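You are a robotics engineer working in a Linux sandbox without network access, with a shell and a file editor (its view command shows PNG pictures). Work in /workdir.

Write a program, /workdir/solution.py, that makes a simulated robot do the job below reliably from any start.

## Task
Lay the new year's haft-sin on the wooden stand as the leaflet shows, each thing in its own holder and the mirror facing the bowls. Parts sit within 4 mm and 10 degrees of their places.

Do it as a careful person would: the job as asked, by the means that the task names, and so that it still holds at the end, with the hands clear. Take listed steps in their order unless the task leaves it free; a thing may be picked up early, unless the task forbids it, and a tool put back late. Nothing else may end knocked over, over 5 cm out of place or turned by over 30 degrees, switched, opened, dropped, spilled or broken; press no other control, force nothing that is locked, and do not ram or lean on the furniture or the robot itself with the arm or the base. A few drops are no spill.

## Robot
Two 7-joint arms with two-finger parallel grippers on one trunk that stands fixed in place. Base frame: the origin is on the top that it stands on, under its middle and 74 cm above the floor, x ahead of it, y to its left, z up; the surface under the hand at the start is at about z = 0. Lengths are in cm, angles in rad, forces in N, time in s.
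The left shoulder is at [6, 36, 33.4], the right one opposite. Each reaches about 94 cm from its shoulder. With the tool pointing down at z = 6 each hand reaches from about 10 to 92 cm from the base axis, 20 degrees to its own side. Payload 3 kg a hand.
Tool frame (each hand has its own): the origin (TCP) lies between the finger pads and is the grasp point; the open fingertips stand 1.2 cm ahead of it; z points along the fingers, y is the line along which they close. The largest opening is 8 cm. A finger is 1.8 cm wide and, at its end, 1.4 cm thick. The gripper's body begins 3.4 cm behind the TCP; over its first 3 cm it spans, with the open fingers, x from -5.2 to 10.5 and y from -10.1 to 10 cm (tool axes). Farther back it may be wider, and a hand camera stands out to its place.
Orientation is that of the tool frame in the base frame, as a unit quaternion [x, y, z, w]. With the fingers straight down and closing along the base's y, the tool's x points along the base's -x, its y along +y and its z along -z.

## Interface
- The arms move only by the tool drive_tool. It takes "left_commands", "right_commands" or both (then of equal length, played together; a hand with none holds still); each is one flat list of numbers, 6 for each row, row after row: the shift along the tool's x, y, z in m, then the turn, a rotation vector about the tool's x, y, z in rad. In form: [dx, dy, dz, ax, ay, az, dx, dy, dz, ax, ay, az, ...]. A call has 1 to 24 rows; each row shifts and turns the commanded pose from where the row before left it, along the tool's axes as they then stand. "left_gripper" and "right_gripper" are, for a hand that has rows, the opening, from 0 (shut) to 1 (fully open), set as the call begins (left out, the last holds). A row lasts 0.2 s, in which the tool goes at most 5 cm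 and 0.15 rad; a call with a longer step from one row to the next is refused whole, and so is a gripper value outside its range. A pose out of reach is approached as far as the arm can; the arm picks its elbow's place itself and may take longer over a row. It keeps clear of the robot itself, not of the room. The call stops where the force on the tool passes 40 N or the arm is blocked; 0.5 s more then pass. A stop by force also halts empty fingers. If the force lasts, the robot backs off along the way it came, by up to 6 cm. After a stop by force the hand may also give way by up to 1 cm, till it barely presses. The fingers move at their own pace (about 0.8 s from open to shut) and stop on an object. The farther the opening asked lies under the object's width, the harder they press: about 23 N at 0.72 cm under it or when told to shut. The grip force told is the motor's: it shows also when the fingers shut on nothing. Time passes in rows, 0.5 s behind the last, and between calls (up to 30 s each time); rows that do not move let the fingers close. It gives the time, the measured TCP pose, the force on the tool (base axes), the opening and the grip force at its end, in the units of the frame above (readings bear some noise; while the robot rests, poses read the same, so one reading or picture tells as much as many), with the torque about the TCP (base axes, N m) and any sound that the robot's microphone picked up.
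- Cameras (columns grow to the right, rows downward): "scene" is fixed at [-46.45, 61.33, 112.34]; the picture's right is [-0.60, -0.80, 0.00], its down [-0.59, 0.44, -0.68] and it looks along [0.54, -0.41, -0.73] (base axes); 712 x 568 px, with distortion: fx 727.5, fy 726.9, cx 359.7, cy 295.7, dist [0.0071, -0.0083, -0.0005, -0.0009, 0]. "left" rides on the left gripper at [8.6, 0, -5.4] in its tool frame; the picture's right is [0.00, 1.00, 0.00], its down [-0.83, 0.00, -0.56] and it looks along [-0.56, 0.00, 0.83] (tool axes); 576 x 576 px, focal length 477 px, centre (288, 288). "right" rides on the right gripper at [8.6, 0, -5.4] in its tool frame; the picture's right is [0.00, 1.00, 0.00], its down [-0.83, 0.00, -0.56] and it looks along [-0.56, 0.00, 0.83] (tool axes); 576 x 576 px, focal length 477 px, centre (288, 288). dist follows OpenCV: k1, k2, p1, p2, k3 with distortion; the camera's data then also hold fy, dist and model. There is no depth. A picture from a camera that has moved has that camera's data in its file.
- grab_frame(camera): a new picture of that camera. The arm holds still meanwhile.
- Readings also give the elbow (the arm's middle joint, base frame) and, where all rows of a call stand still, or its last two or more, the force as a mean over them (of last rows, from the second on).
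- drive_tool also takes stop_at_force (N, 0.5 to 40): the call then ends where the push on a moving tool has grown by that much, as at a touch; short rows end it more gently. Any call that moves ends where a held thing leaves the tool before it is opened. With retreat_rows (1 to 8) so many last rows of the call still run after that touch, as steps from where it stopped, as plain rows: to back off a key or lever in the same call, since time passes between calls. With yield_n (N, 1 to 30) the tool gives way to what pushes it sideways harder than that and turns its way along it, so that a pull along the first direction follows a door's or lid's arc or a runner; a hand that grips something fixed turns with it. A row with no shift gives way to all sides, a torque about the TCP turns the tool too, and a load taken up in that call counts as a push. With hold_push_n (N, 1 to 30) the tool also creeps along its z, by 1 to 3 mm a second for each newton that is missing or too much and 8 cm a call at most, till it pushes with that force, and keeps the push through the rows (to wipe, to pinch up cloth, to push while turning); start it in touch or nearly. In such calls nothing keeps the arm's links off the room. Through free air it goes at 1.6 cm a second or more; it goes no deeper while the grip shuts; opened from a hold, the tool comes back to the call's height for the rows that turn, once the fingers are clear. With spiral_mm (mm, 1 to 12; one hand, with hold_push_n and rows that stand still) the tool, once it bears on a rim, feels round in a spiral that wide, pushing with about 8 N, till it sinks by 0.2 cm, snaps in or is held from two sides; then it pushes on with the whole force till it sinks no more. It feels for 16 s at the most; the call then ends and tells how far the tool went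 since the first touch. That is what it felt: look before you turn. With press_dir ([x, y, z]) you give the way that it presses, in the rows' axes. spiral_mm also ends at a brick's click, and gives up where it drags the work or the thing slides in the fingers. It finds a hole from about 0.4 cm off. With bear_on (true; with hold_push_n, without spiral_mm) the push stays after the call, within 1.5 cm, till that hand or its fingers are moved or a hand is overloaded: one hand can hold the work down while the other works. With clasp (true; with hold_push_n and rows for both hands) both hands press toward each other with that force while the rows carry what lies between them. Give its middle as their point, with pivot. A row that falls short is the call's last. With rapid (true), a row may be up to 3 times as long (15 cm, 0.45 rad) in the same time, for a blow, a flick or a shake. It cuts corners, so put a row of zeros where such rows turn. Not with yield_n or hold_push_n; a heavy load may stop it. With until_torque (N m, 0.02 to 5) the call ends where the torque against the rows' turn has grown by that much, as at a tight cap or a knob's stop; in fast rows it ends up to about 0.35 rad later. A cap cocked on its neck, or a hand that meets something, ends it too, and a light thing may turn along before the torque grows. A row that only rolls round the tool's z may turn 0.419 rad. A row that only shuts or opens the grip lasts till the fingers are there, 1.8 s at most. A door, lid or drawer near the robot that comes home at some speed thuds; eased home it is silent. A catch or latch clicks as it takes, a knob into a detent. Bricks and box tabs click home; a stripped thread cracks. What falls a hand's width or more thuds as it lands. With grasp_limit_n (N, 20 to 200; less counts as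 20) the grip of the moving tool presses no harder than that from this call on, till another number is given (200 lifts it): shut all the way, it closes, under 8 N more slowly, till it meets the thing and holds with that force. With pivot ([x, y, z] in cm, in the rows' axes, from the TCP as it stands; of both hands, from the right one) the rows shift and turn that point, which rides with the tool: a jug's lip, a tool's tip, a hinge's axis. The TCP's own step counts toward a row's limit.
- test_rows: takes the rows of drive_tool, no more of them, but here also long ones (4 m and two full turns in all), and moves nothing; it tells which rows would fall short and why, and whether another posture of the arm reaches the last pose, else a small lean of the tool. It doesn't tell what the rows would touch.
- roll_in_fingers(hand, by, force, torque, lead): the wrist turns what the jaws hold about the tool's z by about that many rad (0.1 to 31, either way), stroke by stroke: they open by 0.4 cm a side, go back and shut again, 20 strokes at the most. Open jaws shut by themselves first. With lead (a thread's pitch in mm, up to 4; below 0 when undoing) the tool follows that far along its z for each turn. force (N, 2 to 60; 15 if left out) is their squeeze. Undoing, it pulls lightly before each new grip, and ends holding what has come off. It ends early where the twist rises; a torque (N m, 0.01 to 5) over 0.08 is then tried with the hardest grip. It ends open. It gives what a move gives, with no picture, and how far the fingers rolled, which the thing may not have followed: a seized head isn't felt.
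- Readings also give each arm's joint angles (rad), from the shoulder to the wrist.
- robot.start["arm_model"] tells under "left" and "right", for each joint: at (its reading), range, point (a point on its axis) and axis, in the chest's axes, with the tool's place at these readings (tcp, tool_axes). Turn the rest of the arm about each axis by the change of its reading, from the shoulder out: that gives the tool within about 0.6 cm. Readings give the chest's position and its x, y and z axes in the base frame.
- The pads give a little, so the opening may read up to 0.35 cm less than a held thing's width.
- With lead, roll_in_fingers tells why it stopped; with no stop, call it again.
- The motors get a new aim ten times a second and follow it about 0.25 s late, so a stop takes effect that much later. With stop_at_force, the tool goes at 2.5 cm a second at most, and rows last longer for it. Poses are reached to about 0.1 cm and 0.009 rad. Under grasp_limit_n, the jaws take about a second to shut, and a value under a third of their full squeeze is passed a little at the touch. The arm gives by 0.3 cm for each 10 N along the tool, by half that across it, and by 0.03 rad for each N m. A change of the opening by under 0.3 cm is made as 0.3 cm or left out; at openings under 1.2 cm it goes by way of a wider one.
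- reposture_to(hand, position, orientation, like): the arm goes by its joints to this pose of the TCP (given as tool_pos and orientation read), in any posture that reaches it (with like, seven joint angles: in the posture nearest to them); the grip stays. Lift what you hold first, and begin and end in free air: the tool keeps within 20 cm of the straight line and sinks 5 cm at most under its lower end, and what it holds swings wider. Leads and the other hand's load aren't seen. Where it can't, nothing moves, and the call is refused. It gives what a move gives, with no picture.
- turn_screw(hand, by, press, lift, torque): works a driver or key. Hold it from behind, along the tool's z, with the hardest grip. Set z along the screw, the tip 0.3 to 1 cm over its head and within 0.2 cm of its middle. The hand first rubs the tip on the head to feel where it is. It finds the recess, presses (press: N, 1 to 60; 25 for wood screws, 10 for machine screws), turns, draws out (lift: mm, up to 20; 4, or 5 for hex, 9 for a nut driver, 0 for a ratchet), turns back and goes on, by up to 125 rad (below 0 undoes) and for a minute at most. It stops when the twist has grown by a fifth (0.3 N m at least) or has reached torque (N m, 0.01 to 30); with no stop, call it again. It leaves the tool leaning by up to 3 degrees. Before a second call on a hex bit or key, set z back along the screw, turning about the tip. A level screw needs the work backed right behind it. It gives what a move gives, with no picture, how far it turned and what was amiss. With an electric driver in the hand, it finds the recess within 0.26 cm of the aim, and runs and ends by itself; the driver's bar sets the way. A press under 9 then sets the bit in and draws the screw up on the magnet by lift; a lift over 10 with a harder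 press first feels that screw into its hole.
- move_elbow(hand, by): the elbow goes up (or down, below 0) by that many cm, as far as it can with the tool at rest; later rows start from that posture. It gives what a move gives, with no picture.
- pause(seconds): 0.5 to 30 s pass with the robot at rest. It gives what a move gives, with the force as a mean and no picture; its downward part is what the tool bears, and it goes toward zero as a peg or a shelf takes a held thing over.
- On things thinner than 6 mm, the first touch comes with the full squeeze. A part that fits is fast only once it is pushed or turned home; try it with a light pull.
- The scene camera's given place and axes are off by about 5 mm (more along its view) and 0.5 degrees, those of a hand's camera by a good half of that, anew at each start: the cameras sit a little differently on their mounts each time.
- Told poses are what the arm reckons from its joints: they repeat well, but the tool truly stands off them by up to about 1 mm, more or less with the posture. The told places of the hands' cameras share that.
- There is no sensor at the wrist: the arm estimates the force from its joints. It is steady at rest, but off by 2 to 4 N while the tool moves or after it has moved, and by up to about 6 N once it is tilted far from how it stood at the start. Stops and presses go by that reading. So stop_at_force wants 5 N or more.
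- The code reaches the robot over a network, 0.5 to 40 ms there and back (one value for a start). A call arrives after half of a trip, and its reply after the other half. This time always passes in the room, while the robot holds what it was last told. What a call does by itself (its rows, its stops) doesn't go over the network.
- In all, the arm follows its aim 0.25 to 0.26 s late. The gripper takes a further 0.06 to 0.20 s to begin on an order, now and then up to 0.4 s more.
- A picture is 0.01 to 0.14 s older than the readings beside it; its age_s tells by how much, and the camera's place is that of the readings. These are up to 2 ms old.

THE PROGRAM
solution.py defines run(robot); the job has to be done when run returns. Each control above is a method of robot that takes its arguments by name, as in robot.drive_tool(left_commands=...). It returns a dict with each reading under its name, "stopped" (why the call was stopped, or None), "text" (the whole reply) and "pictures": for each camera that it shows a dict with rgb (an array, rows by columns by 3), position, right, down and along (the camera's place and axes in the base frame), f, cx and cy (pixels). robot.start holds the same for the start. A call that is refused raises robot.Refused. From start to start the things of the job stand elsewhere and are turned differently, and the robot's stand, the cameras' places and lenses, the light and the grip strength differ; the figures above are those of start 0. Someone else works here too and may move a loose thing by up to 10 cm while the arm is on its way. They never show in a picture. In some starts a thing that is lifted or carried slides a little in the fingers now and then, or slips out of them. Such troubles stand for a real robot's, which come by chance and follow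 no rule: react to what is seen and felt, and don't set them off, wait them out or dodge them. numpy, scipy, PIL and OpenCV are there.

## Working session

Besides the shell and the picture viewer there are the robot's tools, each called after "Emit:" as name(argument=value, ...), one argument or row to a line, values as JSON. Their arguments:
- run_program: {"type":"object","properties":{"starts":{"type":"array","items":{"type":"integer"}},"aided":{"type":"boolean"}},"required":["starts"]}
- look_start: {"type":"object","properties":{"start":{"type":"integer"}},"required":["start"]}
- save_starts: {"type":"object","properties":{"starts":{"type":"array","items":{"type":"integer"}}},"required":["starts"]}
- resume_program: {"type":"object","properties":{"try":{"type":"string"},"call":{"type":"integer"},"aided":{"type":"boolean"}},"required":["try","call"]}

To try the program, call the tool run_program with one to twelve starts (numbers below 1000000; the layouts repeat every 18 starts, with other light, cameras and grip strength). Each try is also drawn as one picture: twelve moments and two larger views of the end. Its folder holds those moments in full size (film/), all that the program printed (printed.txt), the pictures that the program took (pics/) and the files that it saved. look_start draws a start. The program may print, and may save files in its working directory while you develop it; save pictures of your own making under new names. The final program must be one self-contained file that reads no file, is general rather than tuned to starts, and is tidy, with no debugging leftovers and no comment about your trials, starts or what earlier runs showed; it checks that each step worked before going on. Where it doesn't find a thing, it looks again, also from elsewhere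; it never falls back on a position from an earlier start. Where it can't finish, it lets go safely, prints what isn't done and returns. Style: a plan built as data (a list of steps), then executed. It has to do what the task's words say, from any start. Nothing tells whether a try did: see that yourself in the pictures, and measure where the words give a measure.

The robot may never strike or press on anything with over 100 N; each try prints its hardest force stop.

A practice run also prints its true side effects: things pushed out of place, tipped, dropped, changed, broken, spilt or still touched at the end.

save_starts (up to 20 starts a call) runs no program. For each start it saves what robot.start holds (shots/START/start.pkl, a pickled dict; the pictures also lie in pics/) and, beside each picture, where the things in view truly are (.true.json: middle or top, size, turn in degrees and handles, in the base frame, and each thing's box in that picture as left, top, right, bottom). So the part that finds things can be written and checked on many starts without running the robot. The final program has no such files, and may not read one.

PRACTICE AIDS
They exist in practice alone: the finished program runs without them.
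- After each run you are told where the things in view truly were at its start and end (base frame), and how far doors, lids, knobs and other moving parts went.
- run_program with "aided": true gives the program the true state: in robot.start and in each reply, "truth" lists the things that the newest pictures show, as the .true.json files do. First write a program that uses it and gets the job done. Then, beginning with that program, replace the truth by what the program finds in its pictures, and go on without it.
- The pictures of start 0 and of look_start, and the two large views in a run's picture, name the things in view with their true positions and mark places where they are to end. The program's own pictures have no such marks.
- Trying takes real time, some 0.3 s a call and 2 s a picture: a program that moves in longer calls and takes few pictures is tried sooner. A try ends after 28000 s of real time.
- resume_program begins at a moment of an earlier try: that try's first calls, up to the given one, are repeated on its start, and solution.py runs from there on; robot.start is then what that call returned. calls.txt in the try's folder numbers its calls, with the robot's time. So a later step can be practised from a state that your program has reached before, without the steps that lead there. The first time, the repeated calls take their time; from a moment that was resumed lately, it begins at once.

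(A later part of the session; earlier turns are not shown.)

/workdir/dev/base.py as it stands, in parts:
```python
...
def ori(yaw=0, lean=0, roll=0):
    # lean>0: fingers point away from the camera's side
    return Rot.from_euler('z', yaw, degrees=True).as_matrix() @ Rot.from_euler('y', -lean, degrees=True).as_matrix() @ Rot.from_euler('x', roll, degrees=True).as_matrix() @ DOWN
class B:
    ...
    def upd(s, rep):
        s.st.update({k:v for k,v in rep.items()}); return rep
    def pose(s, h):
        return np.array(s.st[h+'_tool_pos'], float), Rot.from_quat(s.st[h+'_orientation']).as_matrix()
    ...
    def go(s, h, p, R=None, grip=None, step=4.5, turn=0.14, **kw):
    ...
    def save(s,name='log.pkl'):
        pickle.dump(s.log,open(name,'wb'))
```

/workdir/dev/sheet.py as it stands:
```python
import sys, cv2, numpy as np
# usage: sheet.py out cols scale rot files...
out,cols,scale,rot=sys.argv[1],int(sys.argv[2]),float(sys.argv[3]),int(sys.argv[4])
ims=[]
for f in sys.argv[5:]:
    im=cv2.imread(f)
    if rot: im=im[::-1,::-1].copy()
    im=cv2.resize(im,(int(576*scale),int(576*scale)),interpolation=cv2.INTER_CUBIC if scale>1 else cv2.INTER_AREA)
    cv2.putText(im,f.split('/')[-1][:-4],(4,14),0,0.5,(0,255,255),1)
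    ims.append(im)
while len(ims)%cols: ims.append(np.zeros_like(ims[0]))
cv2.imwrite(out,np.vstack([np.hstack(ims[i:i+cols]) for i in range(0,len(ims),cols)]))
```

View /workdir/dev/a.png

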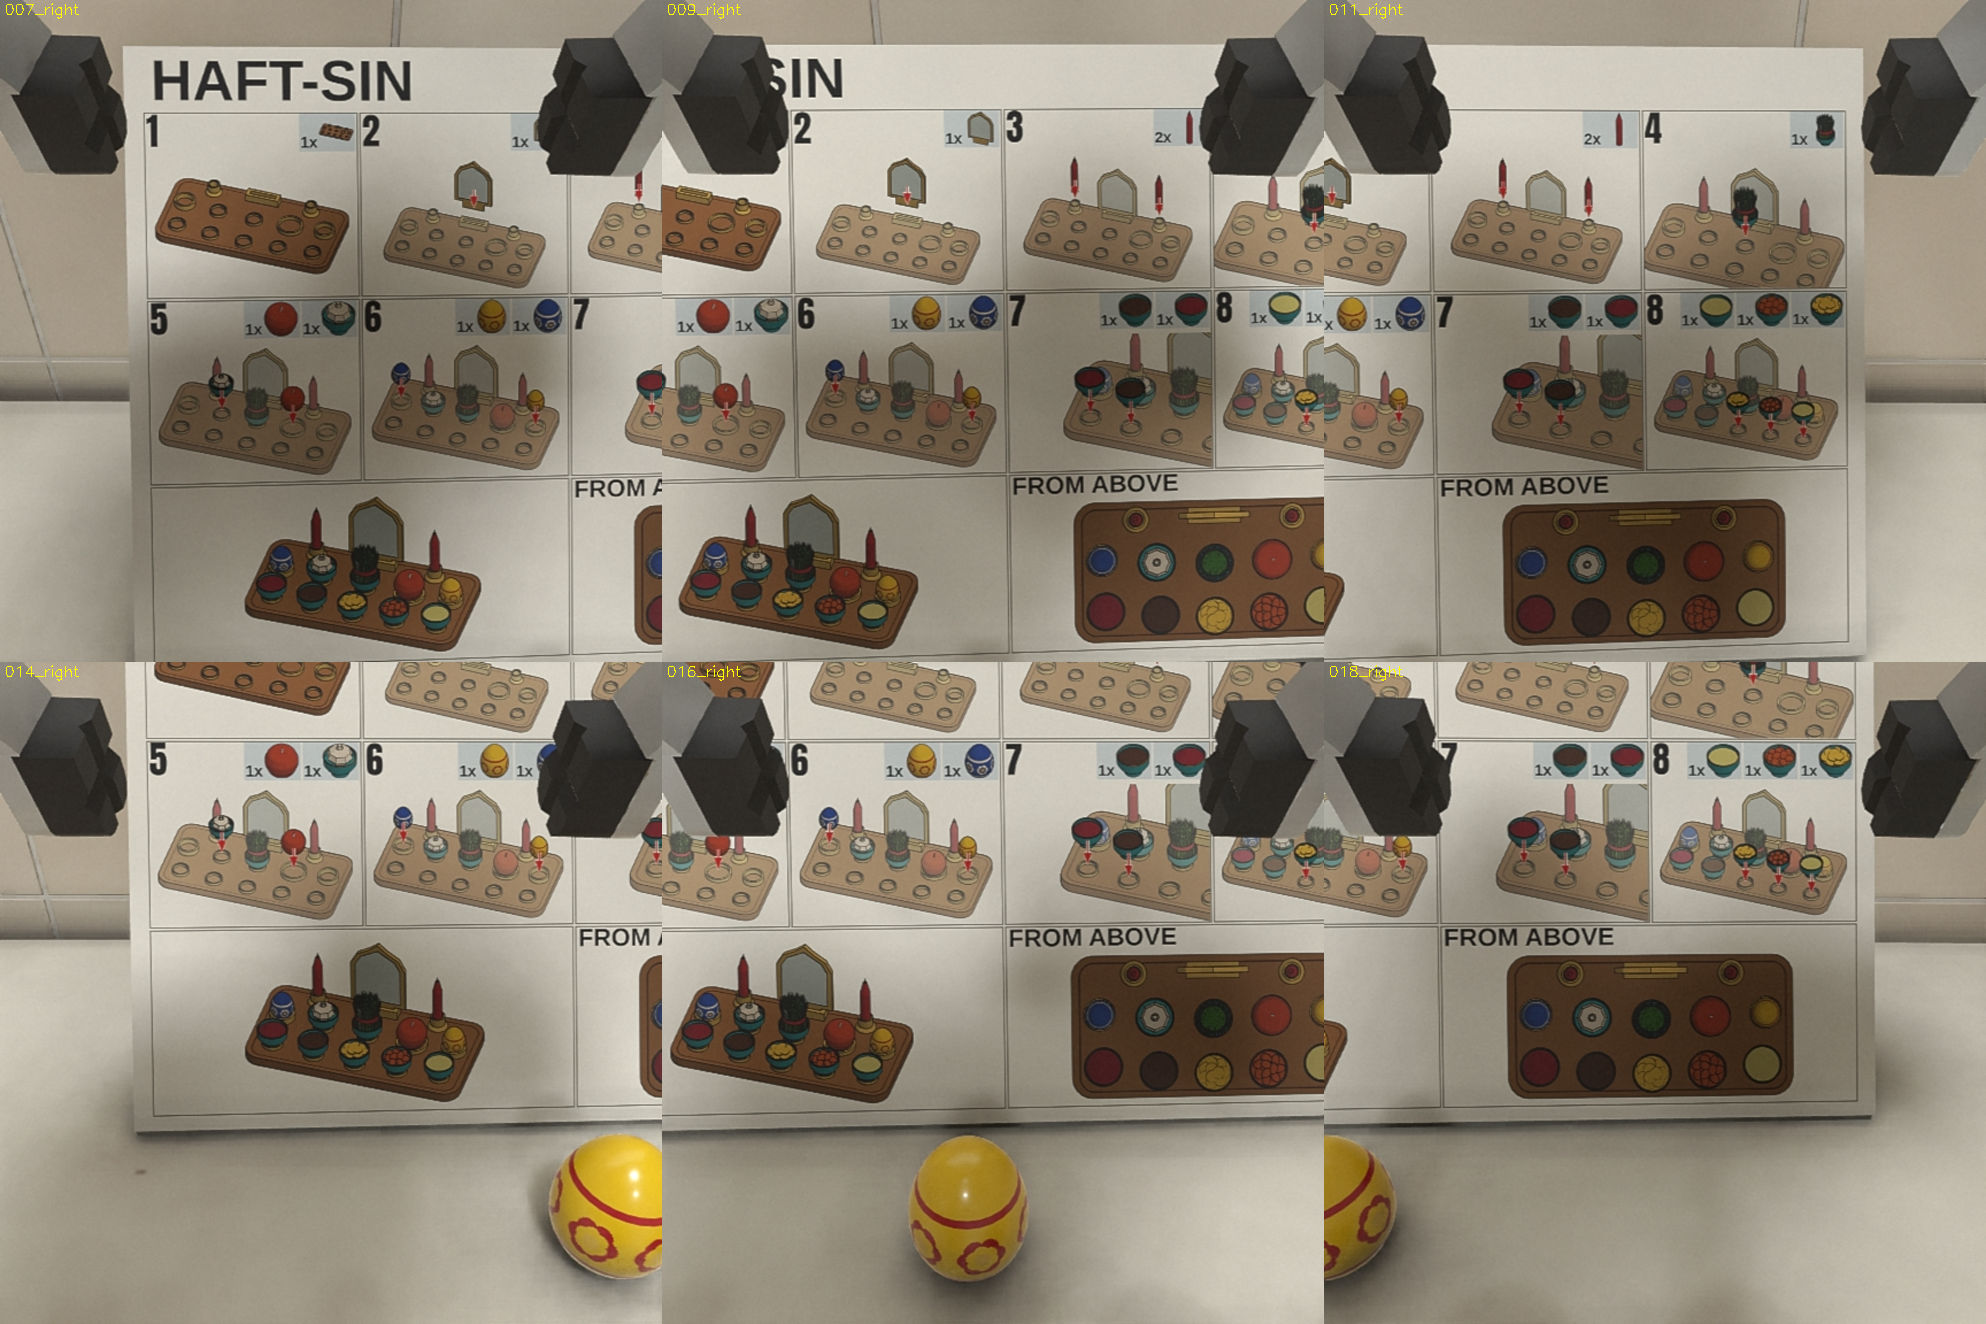

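View /workdir/dev/b.png

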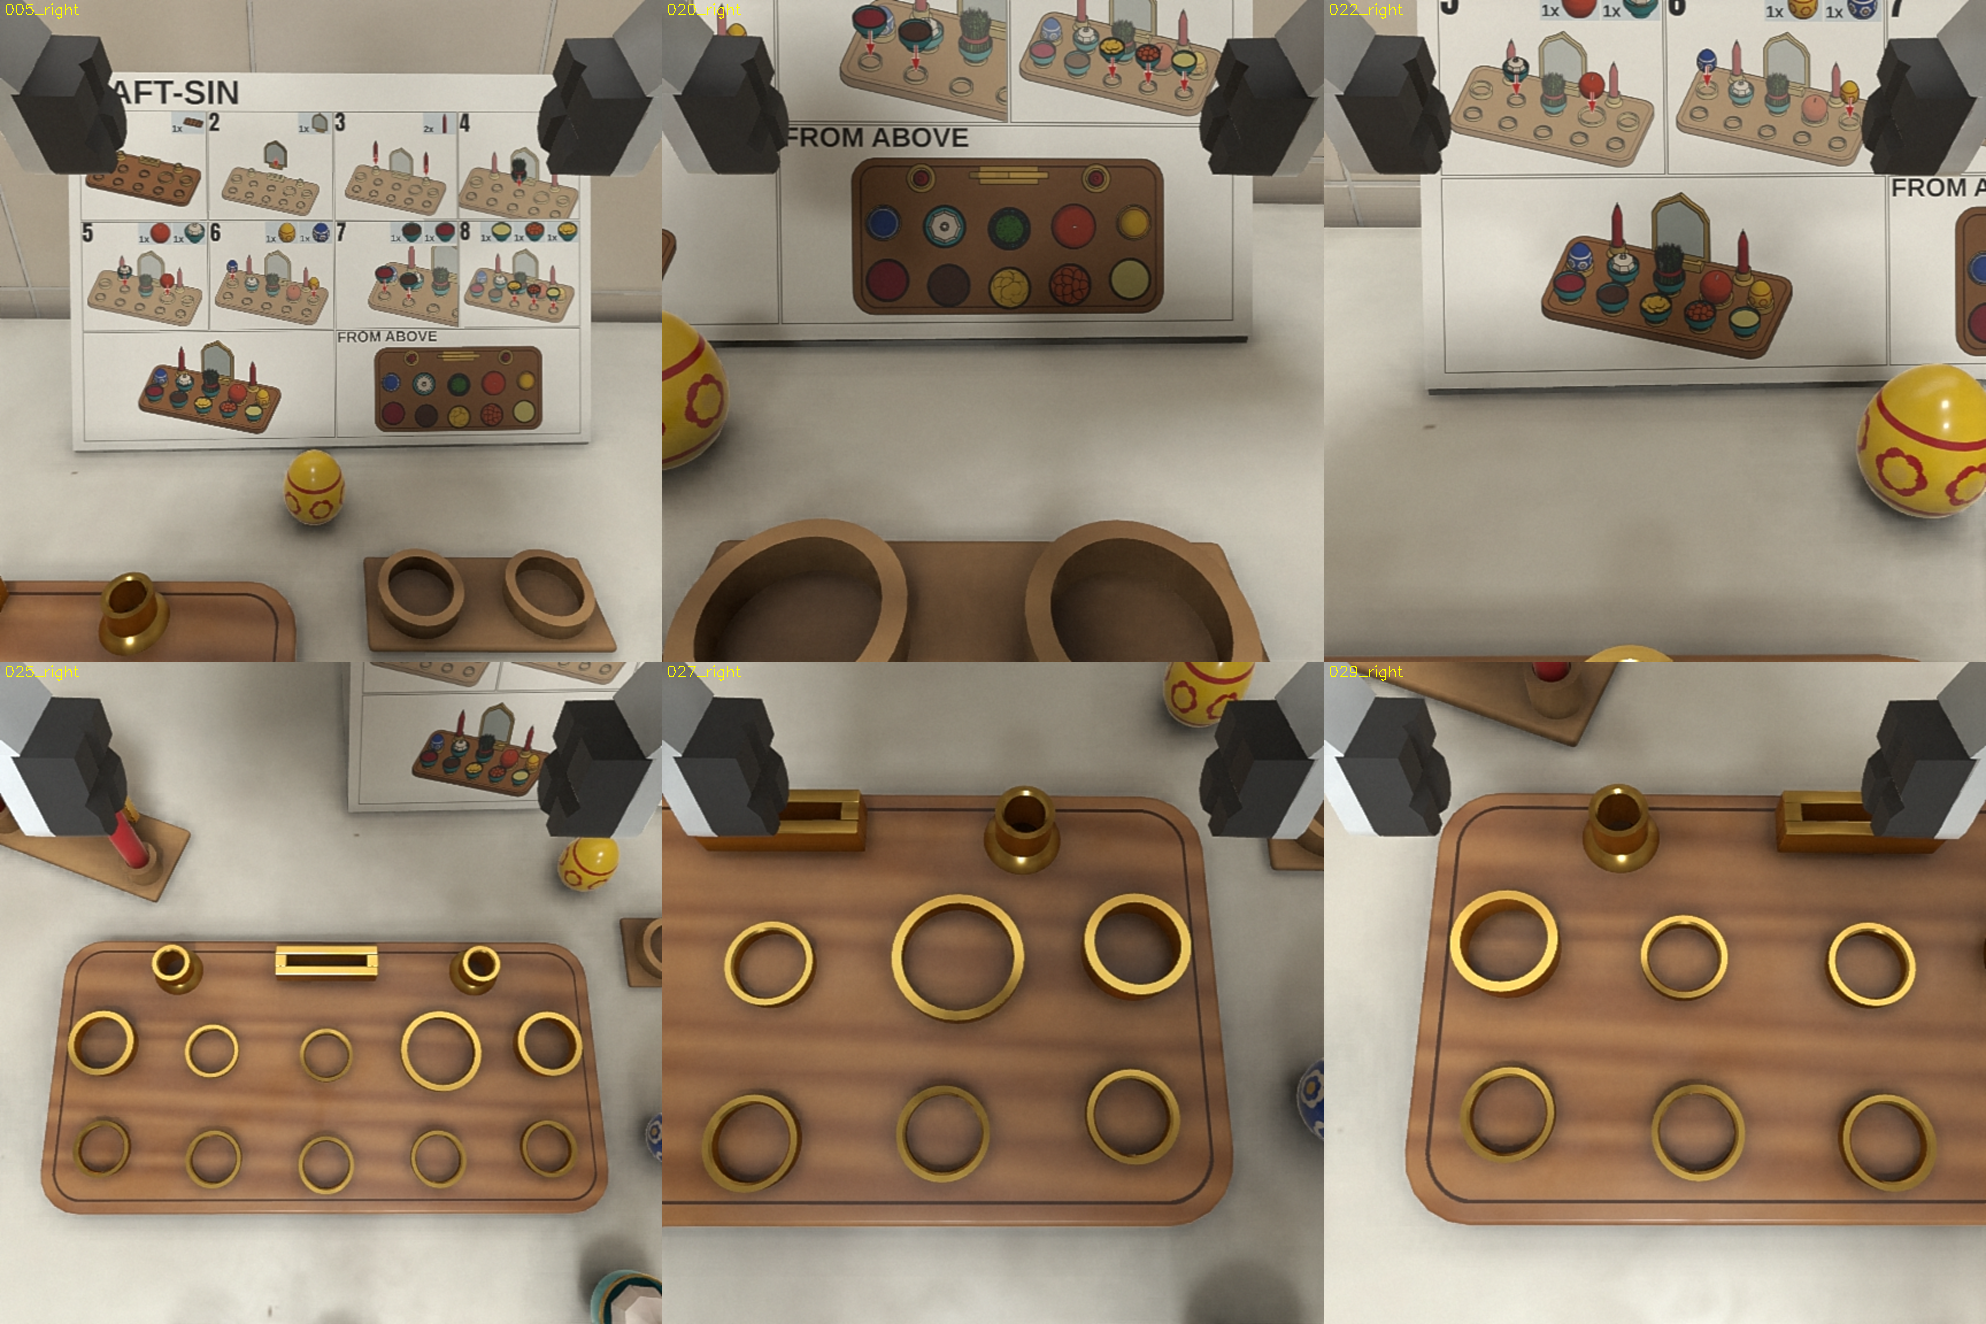

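```bash
cd /workdir
cat > dev/leaf.py <<'E'
import pickle,json,numpy as np,cv2
outs=[]
for s in range(18):
    d=pickle.load(open(f'shots/{s}/start.pkl','rb')); p=d['pictures']['scene']
    t=[x for x in json.load(open(f'shots/{s}/pics/000_scene.true.json'))['things'] if x['name']=='leaflet']
    c=np.array(t[0]['centre']) if t else {4:np.array([65,-20,13.3]),5:np.array([65,-30,13.3]),9:np.array([65,-20,13.3])}[s]
    a=np.radians(t[0]['yaw'] if t else -90)
    ux=np.array([np.cos(a),np.sin(a),0]); uy=np.array([-np.sin(a),np.cos(a),0])
    U,V=np.meshgrid(np.linspace(-2,26,280),np.linspace(13,-2,150))
    P=np.array([c[0],c[1],0])-9.65*uy+U[...,None]*ux+V[...,None]*(uy*0.47+np.array([0,0,0.883]))
    Q=P-p['position']; z=Q@p['along']
    outs.append(cv2.remap(p['rgb'][:,:,::-1],((Q@p['right'])/z*p['f']+p['cx']).astype('f4'),((Q@p['down'])/z*p['f']+p['cy']).astype('f4'),cv2.INTER_CUBIC))
cv2.imwrite('dev/a.png',np.vstack([np.hstack(outs[i:i+6]) for i in (0,6,12)]))
E
python3 dev/leaf.py
cat > dev/kin.py <<'E'
import numpy as np
from scipy.spatial.transform import Rotation as Rot
class Kin:
    def __init__(s, start, h):
        m=start['arm_model'][h]; C=np.array(start['chest axes']).T; c=np.array(start['chest position'])
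        s.q0=np.array(m['at']); s.lim=np.array(m['range'])
        s.pt=np.array(m['point'])@C.T+c; s.ax=np.array(m['axis'])@C.T; s.ax/=np.linalg.norm(s.ax,axis=1)[:,None]
        s.p0=C@np.array(m['tcp'])+c; s.R0=Rot.from_matrix(C@np.array(m['tool_axes']).T).as_matrix()
    def fk(s,q):
        R=np.eye(3); t=np.zeros(3); P=[];A=[]
        for i in range(7):
            P.append(R@s.pt[i]+t); A.append(R@s.ax[i])
            Ri=Rot.from_rotvec(s.ax[i]*(q[i]-s.q0[i])).as_matrix()
            t=R@(s.pt[i]-Ri@s.pt[i])+t; R=R@Ri
        return R@s.p0+t,R@s.R0,np.array(P),np.array(A)
    def jac(s,q):
        p,R,P,A=s.fk(q)
        return p,R,np.vstack([np.cross(A,p-P).T/100,A.T])
    def ik(s,p1,R1,q,it=100,null=0.1):
        q=np.array(q,float); mid=s.lim.mean(1); half=(s.lim[:,1]-s.lim[:,0])/2
        for i in range(it):
            p,R,J=s.jac(q)
            e=np.r_[(p1-p)/100,Rot.from_matrix(R1@R.T).as_rotvec()]
            Jp=J.T@np.linalg.inv(J@J.T+1e-4*np.eye(6))
            g=-((q-mid)/half)**5-0.3*np.array([0,0,q[2],0,0,0,0])
            dq=Jp@e+(np.eye(7)-Jp@J)@g*null*(i<it-15)
            dq*=min(1,0.3/np.abs(dq).max())
            q=np.clip(q+dq,s.lim[:,0]+.03,s.lim[:,1]-.03)
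        return q,np.linalg.norm(e[:3])*100+np.linalg.norm(e[3:])*10
    def best(s,p,R):
        rng=np.random.default_rng(0); out=[]
        mid=s.lim.mean(1); half=(s.lim[:,1]-s.lim[:,0])/2
        for k in range(8):
            q=np.array([0,0,0,2.2,0,1.2,-.8])+rng.normal(size=7)*[.5,.3,.3,.2,.5,.3,1.5]*(k>0)
            q,e=s.ik(np.array(p,float),R,np.clip(q,s.lim[:,0],s.lim[:,1]))
            out.append((e*10+np.sum(((q-mid)/half)**6)+abs(q[2])*.3,e,q))
        return min(out,key=lambda o:o[0])[1:]
E
cat >> dev/base.py <<'E'
    def rep(s,h,p,R):
        from kin import Kin
        e,q=Kin(s.r.start,h).best(p,R)
        try:
            r=s.upd(s.r.reposture_to(hand=h,position=[float(v) for v in p],orientation=[float(v) for v in Rot.from_matrix(R).as_quat()],like=[float(v) for v in q]))
            p1,R1=s.pose(h)
            print(h,'rep',np.round(p,1),'ikerr %.2f'%e,'err',np.round(p1-p,2),'want',np.round(q,2),'q',s.st[h+'_joint angles'],'t',s.st['time'],r['stopped'])
            return True
        except s.r.Refused as x:
            print(h,'REFUSED',p,e,np.round(q,2),x); return False
    def shot(s, cam):
        rep=s.r.grab_frame(camera=cam)
        s.log.append(dict(cam=cam,pic=rep['pictures'][cam],st={k:v for k,v in s.st.items() if k not in('pictures','truth','arm_model')},truth=rep.get('truth')))
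        return rep
def camlook(target,dist,yaw,lean,flip=False):
    R=ori(yaw,lean)
    along=R@np.array([-0.5618,0,0.8273]); c=np.array(target,float)-dist*along
    return c-R@np.array([8.6,0,-5.4]),R
E
cat > solution.py <<'E'
import sys; sys.path.insert(0,'/workdir/dev')
from base import *
def run(robot):
    b=B(robot)
    b.go('left',[40,40,38],ori(0)); b.go('right',[40,-30,38],ori(0))
    # stand, many views, both hands
    for h,sg in (('right',-1),('left',1)):
        for tgt,d,yaw,lean in [((33,0,2),42,0,-30),((33,sg*10,2),28,0,-10),((33,-sg*10,2),30,-sg*30,-10),((33,0,2),40,-sg*90,-10),((33,sg*5,2),40,sg*80,-25),((33,0,2),40,-sg*150,-25)]:
            p,R=camlook(tgt,d,yaw,lean)
            if b.rep(h,p,R): b.shot(h)
        b.rep(h,[35,sg*45,40],ori(0))
    # the hand, seen from the other hand
    b.rep('left',[42,22,30],ori(0))
    p,R=camlook((42,22,39),36,90,56); b.rep('right',p,R); b.shot('right')
    b.go('left',[42,22,30],ori(-90)); b.shot('right')
    b.go('left',[42,22,30],ori(90)); b.shot('right')
    b.rep('left',[35,50,40],ori(0))
    # robot bases and pole
    b.rep('right',[35,-20,40],ori(0))
    p,R=camlook((6,36,10),55,120,10); b.rep('right',p,R) and b.shot('right')
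    p,R=camlook((2,0,5),45,130,-10); b.rep('right',p,R) and b.shot('right')
    p,R=camlook((2,0,8),32,100,20); b.rep('right',p,R) and b.shot('right')
    b.rep('right',[35,-45,40],ori(0))
    # rack
    for tgt,d,yaw,lean in [((54,20.5,9),28,-21,30),((54,20.5,9),28,-21,0),((54,20.5,9),30,-111,20),((54,20.5,9),30,-160,-10)]:
        p,R=camlook(tgt,d,yaw,lean); b.rep('left',p,R) and b.shot('left')
    b.shot('scene')
    b.save()
E
```

```text
(no output)
```

View /workdir/dev/a.png

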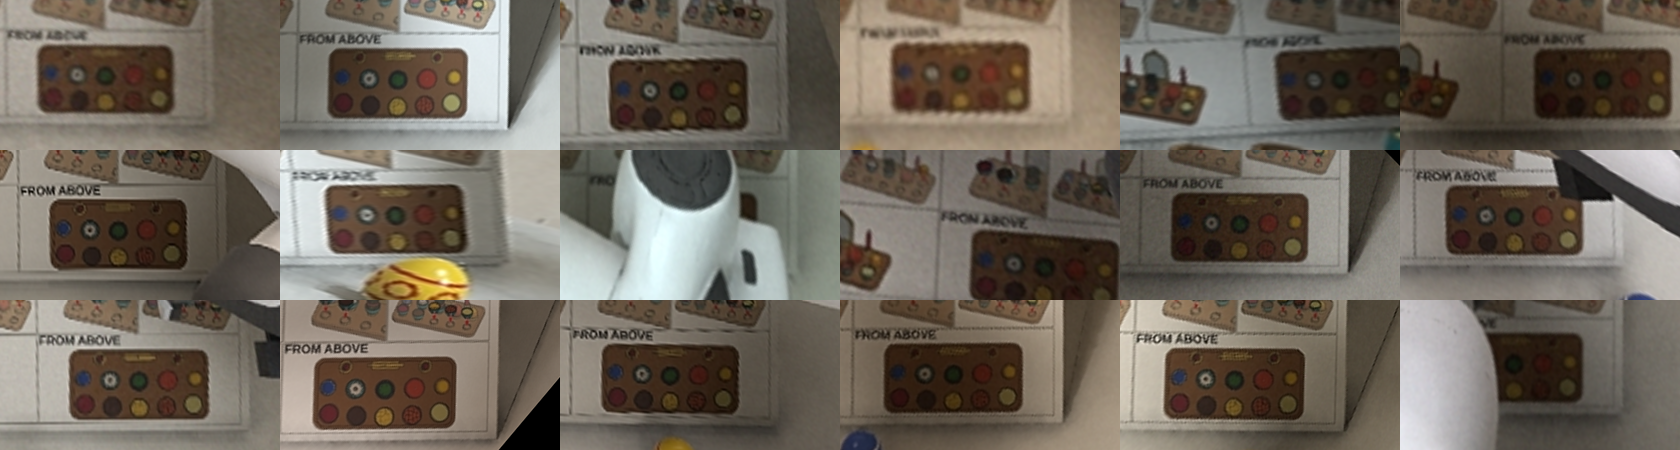

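Emit:
run_program(
  starts=[12],
)

```text
start 12: the program ran to its end; ended at 86 s after 52 calls; force stops 0; side effects: none; picture: runs/004_start12/film.png
truly, at the start (base frame, cm): sumac bowl middle [32.4, -35.2, 2.3], turned -35.0 degrees; samanu bowl middle [29.3, 29.1, 2.0], turned -13.0 degrees; coin bowl middle [38.7, -46.6, 2.0], turned 133.0 degrees; oleaster bowl middle [9.9, 8.1, 2.4], turned 2.0 degrees; garlic bowl middle [16.8, -20.5, 2.9], turned 62.0 degrees; wheatgrass bowl middle [10.1, -1.2, 4.4], turned -75.0 degrees; small apple middle [32.4, 43.1, 2.6], turned -139.0 degrees; brass mirror middle [55.1, 20.1, 9.1], turned -111.0 degrees; red taper candle middle [54.7, 27.3, 6.3], turned -111.0 degrees; blue wooden egg middle [28.1, -25.6, 2.7], turned 16.0 degrees; red taper candle middle [50.0, 15.2, 6.3], turned -111.0 degrees; yellow wooden egg middle [49.9, -21.3, 2.7], turned 15.0 degrees; leaflet middle [65.9, -22.5, 13.3], turned -88.0 degrees; egg rest middle [43.0, -31.5, 1.0], turned -90.0 degrees; candle holder middle [53.5, 20.8, 1.4], turned -111.0 degrees; wooden stand middle [33.2, 0.0, 2.1], turned -90.0 degrees
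truly, at the end (base frame, cm): sumac bowl middle [32.4, -35.2, 2.3], turned -35.0 degrees; samanu bowl middle [29.3, 29.1, 2.0], turned -13.0 degrees; coin bowl middle [38.7, -46.6, 2.0], turned 133.0 degrees; oleaster bowl middle [9.9, 8.1, 2.4], turned 2.0 degrees; garlic bowl middle [16.8, -20.5, 2.9], turned 62.0 degrees; wheatgrass bowl middle [10.1, -1.2, 4.4], turned -75.0 degrees; small apple middle [32.4, 43.1, 2.6], turned -139.0 degrees; brass mirror middle [55.1, 20.1, 9.1], turned -111.0 degrees; red taper candle middle [54.7, 27.3, 6.3], turned -111.0 degrees; blue wooden egg middle [28.1, -25.6, 2.7], turned 16.0 degrees; red taper candle middle [50.0, 15.2, 6.3], turned -111.0 degrees; yellow wooden egg middle [49.9, -21.3, 2.7], turned 15.0 degrees; candle holder middle [53.5, 20.8, 1.4], turned -111.0 degrees; egg rest middle [43.0, -31.5, 1.0], turned -90.0 degrees; wooden stand middle [33.2, 0.0, 2.1], turned -90.0 degrees
0.05] want [-0.3  -0.83 -0.    2.61 -0.    1.36 -0.3 ] q [-0.286, -0.831, -0.012, 2.615, -0.007, 1.358, -0.295] t 44.7 None
left rep [42 22 30] ikerr 0.00 err [-0.05  0.06  0.09] want [ 0.34 -0.46  0.03  2.62  0.02  0.98  0.36] q [0.323, -0.463, 0.045, 2.625, 0.021, 0.979, 0.354] t 47.3 None
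right rep [42.  -4.7 43. ] ikerr 0.00 err [ 0.01  0.01 -0.05] want [ 0.49 -0.47  0.01  2.5   1.15  0.93 -1.73] q [0.492, -0.471, 0.007, 2.499, 1.154, 0.923, -1.733] t 50.1 None
left to [42 22 30] err [ 0.   -0.01 -0.08] [-0.41 -0.24 -0.16] q [0.59, -0.471, -0.215, 2.628, -0.112, 0.972, -1.114] F [-1.6, -0.8, 2.2] t 53.0 pics []
left to [42 22 30] err [ 0.03  0.01 -0.13] [0.08 0.08 0.  ] q [1.593, -1.018, -1.068, 2.55, -0.866, 1.363, -3.643] F [1.5, -0.2, 0.9] t 58.1 pics []
left rep [35 50 40] ikerr 0.00 err [-0.04  0.05  0.06] want [-0.41 -0.76 -0.04  2.58 -0.02  1.33 -0.43] q [-0.393, -0.764, -0.045, 2.576, -0.033, 1.326, -0.417] t 63.4 None
right rep [ 35 -20  40] ikerr 0.00 err [ 0.01 -0.01  0.03] want [ 0.54 -0.73 -0.03  2.56 -0.02  1.31  0.53] q [0.541, -0.73, -0.031, 2.555, -0.019, 1.316, 0.522] t 67.2 None
right rep [20.5 11.  45.6] ikerr 0.00 err [-0.02  0.03 -0.04] want [ 1.19 -0.29  0.03  2.1   0.15  1.23 -0.92] q [1.175, -0.295, 0.045, 2.101, 0.154, 1.225, -0.923] t 70.0 None
right rep [ 9.  -8.4 39.2] ikerr 0.00 err [-0.03 -0.01 -0.01] want [ 1.37 -0.83  0.13  2.61 -0.03  1.48 -0.81] q [1.356, -0.838, 0.148, 2.615, -0.021, 1.475, -0.822] t 71.8 None
right REFUSED [  4.78178428 -15.77628262  24.59537832] 19.111052180962428 [ 1.56 -1.7   0.08  3.01  0.15  1.32 -0.21] it found no way there; nothing moved
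right rep [ 35 -45  40] ikerr 0.00 err [-0.03 -0.05 -0.03] want [-0.3  -0.83 -0.    2.61 -0.    1.36 -0.3 ] q [-0.283, -0.829, -0.016, 2.615, -0.01, 1.356, -0.291] t 75.4 None
left rep [39.9 25.9 20.8] ikerr 0.29 err [-0.02  0.06  0.07] want [ 0.17 -0.43  0.44  3.01  1.33  0.06 -1.07] q [0.124, -0.447, 0.476, 3.011, 1.353, 0.086, -1.089] t 78.3 None
left rep [47.3 23.1 26.8] ikerr 0.00 err [0.03 0.05 0.05] want [ 0.3  -0.26  0.    2.53  0.    0.87 -0.06] q [0.291, -0.26, 0.01, 2.534, 0.005, 0.867, -0.066] t 81.0 None
left rep [59.2 33.9 24.4] ikerr 0.00 err [0.01 0.02 0.07] want [-0.05  0.14 -0.    2.12  0.37  1.06 -2.2 ] q [-0.068, 0.133, 0.016, 2.124, 0.36, 1.058, -2.192] t 84.7 None
left rep [58.5 22.1 29.6] ikerr 0.00 err [-0.05  0.02  0.03] want [ 0.28 -0.04  0.01  2.25 -0.14  0.79 -2.42] q [0.112, -0.044, 0.169, 2.26, -0.136, 0.782, -2.428] t 86.3 None
```

```bash
cd /workdir; P=runs/004_start12/pics; F=($(ls $P/*.png | tail -n +4)); echo ${#F[@]}; python3 dev/sheet.py dev/a.png 6 0.5 1 ${F[@]:0:12}; python3 dev/sheet.py dev/b.png 3 1.1 1 ${F[@]:12:9}
```

```text
22
```

View /workdir/dev/a.png

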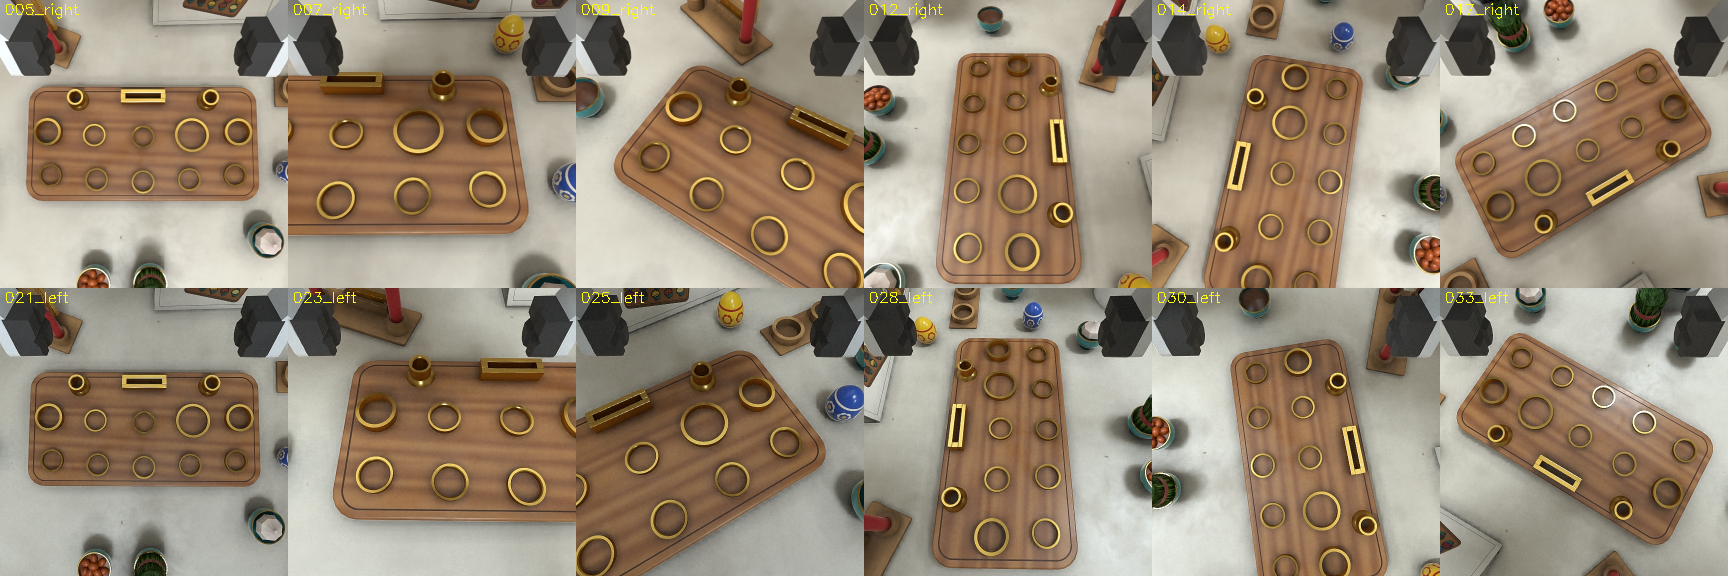

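View /workdir/dev/b.png

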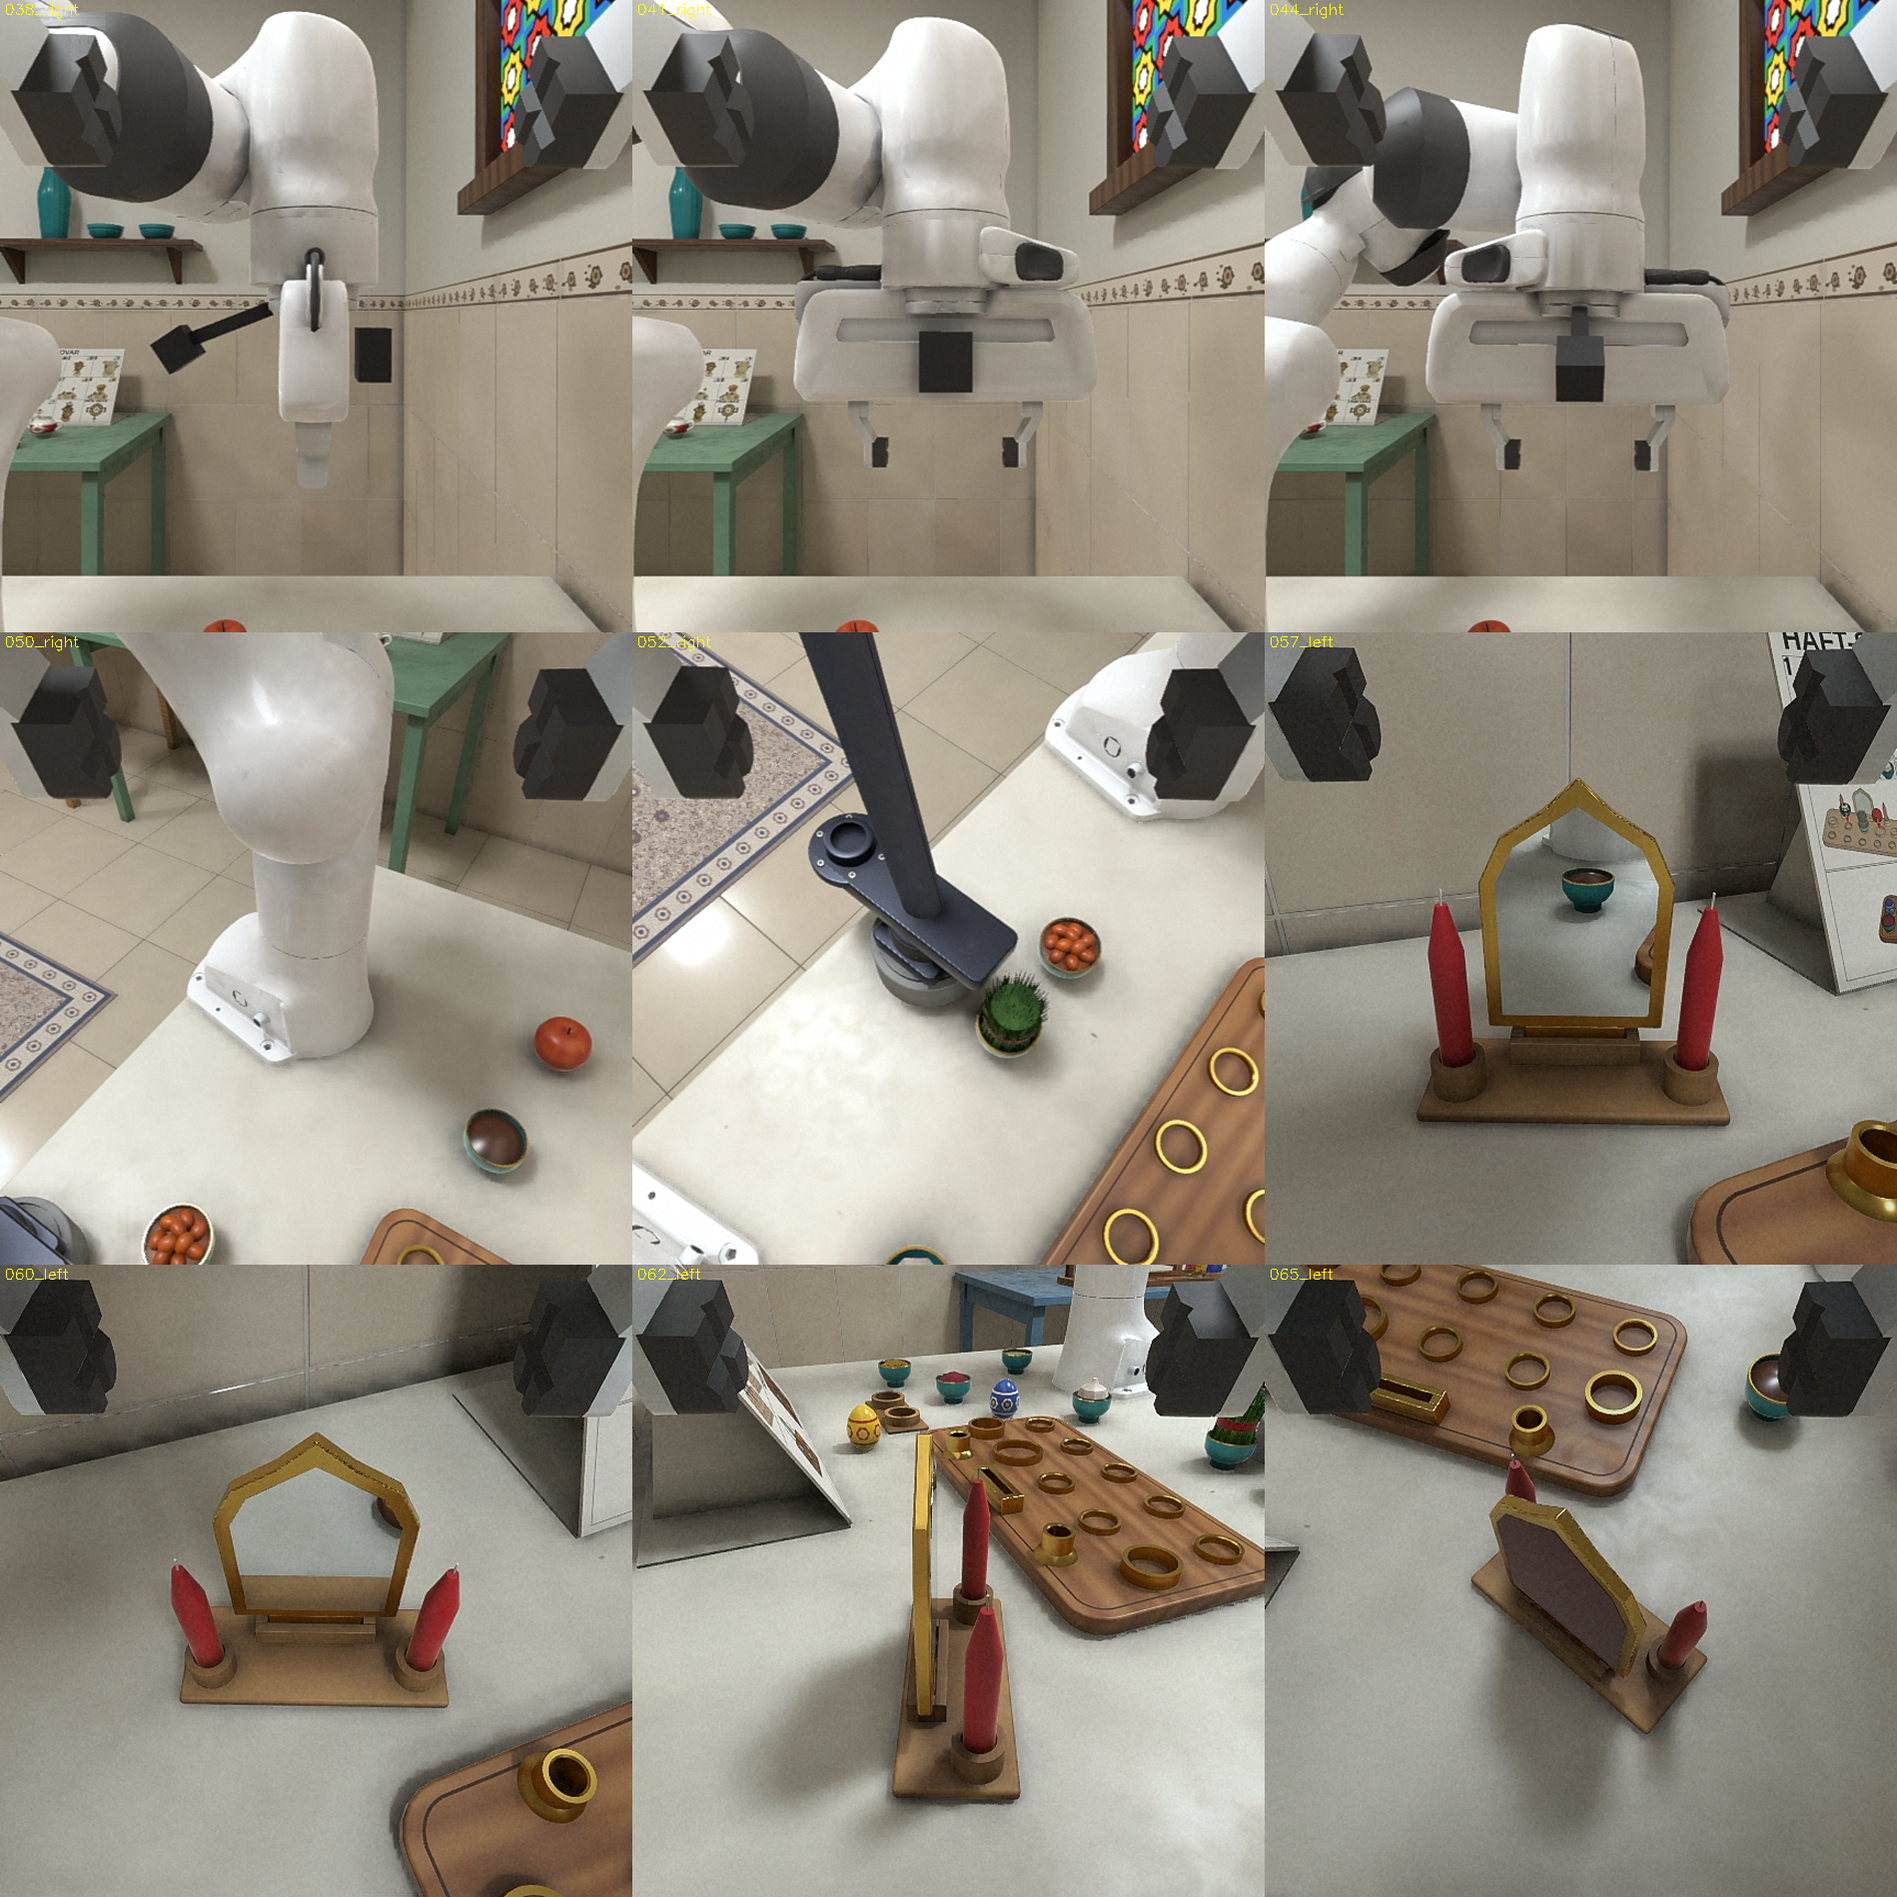

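```bash
cd /workdir
cat > dev/rect.py <<'E'
import pickle,numpy as np,cv2
L=pickle.load(open('runs/004_start12/log.pkl','rb'))
def rect(p,z,x0,x1,y0,y1,s):
    Y,X=np.meshgrid(np.arange(y1,y0,-1/s),np.arange(x1,x0,-1/s))
    Q=np.stack([X,Y,0*X+z],-1)-p['position']; d=Q@p['along']
    im=cv2.remap(p['rgb'][:,:,::-1],((Q@p['right'])/d*p['f']+p['cx']-.5).astype('f4'),((Q@p['down'])/d*p['f']+p['cy']-.5).astype('f4'),cv2.INTER_CUBIC)
    for x in range(int(x0),int(x1),2): cv2.line(im,(0,int((x1-x)*s)),(12,int((x1-x)*s)),(255,0,0)); cv2.putText(im,str(x),(14,int((x1-x)*s)+4),0,.4,(255,0,0))
    for y in range(int(y0),int(y1),2): cv2.line(im,(int((y1-y)*s),0),(int((y1-y)*s),12),(255,0,0)); cv2.putText(im,str(y),(int((y1-y)*s)-6,24),0,.4,(255,0,0))
    return im
if __name__=='__main__':
    cv2.imwrite('dev/a.png',rect(L[0]['pic'],2.2,22,45,-22,22,30))
    from scipy.spatial.transform import Rotation as Rot
    for l in L[:3]+L[6:8]:
        h=l['cam'];p=l['pic'];R=Rot.from_quat(l['st'][h+'_orientation']).as_matrix()
        print(R.T@(p['position']-l['st'][h+'_tool_pos']),R.T@p['along'],R.T@p['right'],p['age_s'],l['st'][h+'_orientation'])
E
python3 dev/rect.py
```

```text
[ 8.69642351  0.03092829 -5.49685014] [-5.62008776e-01 -6.54026488e-04  8.27201637e-01] [8.98588637e-04 1.00000359e+00 1.27052884e-03] 0.05 [0.001, 0.966, -0.001, -0.259]
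[ 8.67106219  0.02744767 -5.52514498] [-0.56162124  0.0009394   0.827427  ] [ 8.08705355e-04  1.00000500e+00 -6.25116986e-04] 0.055 [0.002, 0.996, 0.0, -0.09]
[ 8.65190085  0.01485757 -5.5225801 ] [-0.56157516  0.00089772  0.82751189] [ 2.92454030e-04  1.00009180e+00 -8.01398446e-04] 0.023 [-0.259, 0.962, -0.023, -0.084]
[ 8.68910710e+00 -6.93368879e-03 -5.40937794e+00] [-0.56235932 -0.00112078  0.82694747] [0.00153365 1.00000366 0.00236041] 0.024 [0.003, 0.966, 0.001, -0.26]
[ 8.68141841 -0.01105059 -5.44248586] [-0.56036049  0.00146875  0.82820829] [ 2.11437308e-03  1.00000430e+00 -1.98968399e-04] 0.029 [0.001, 0.996, -0.002, -0.086]
```

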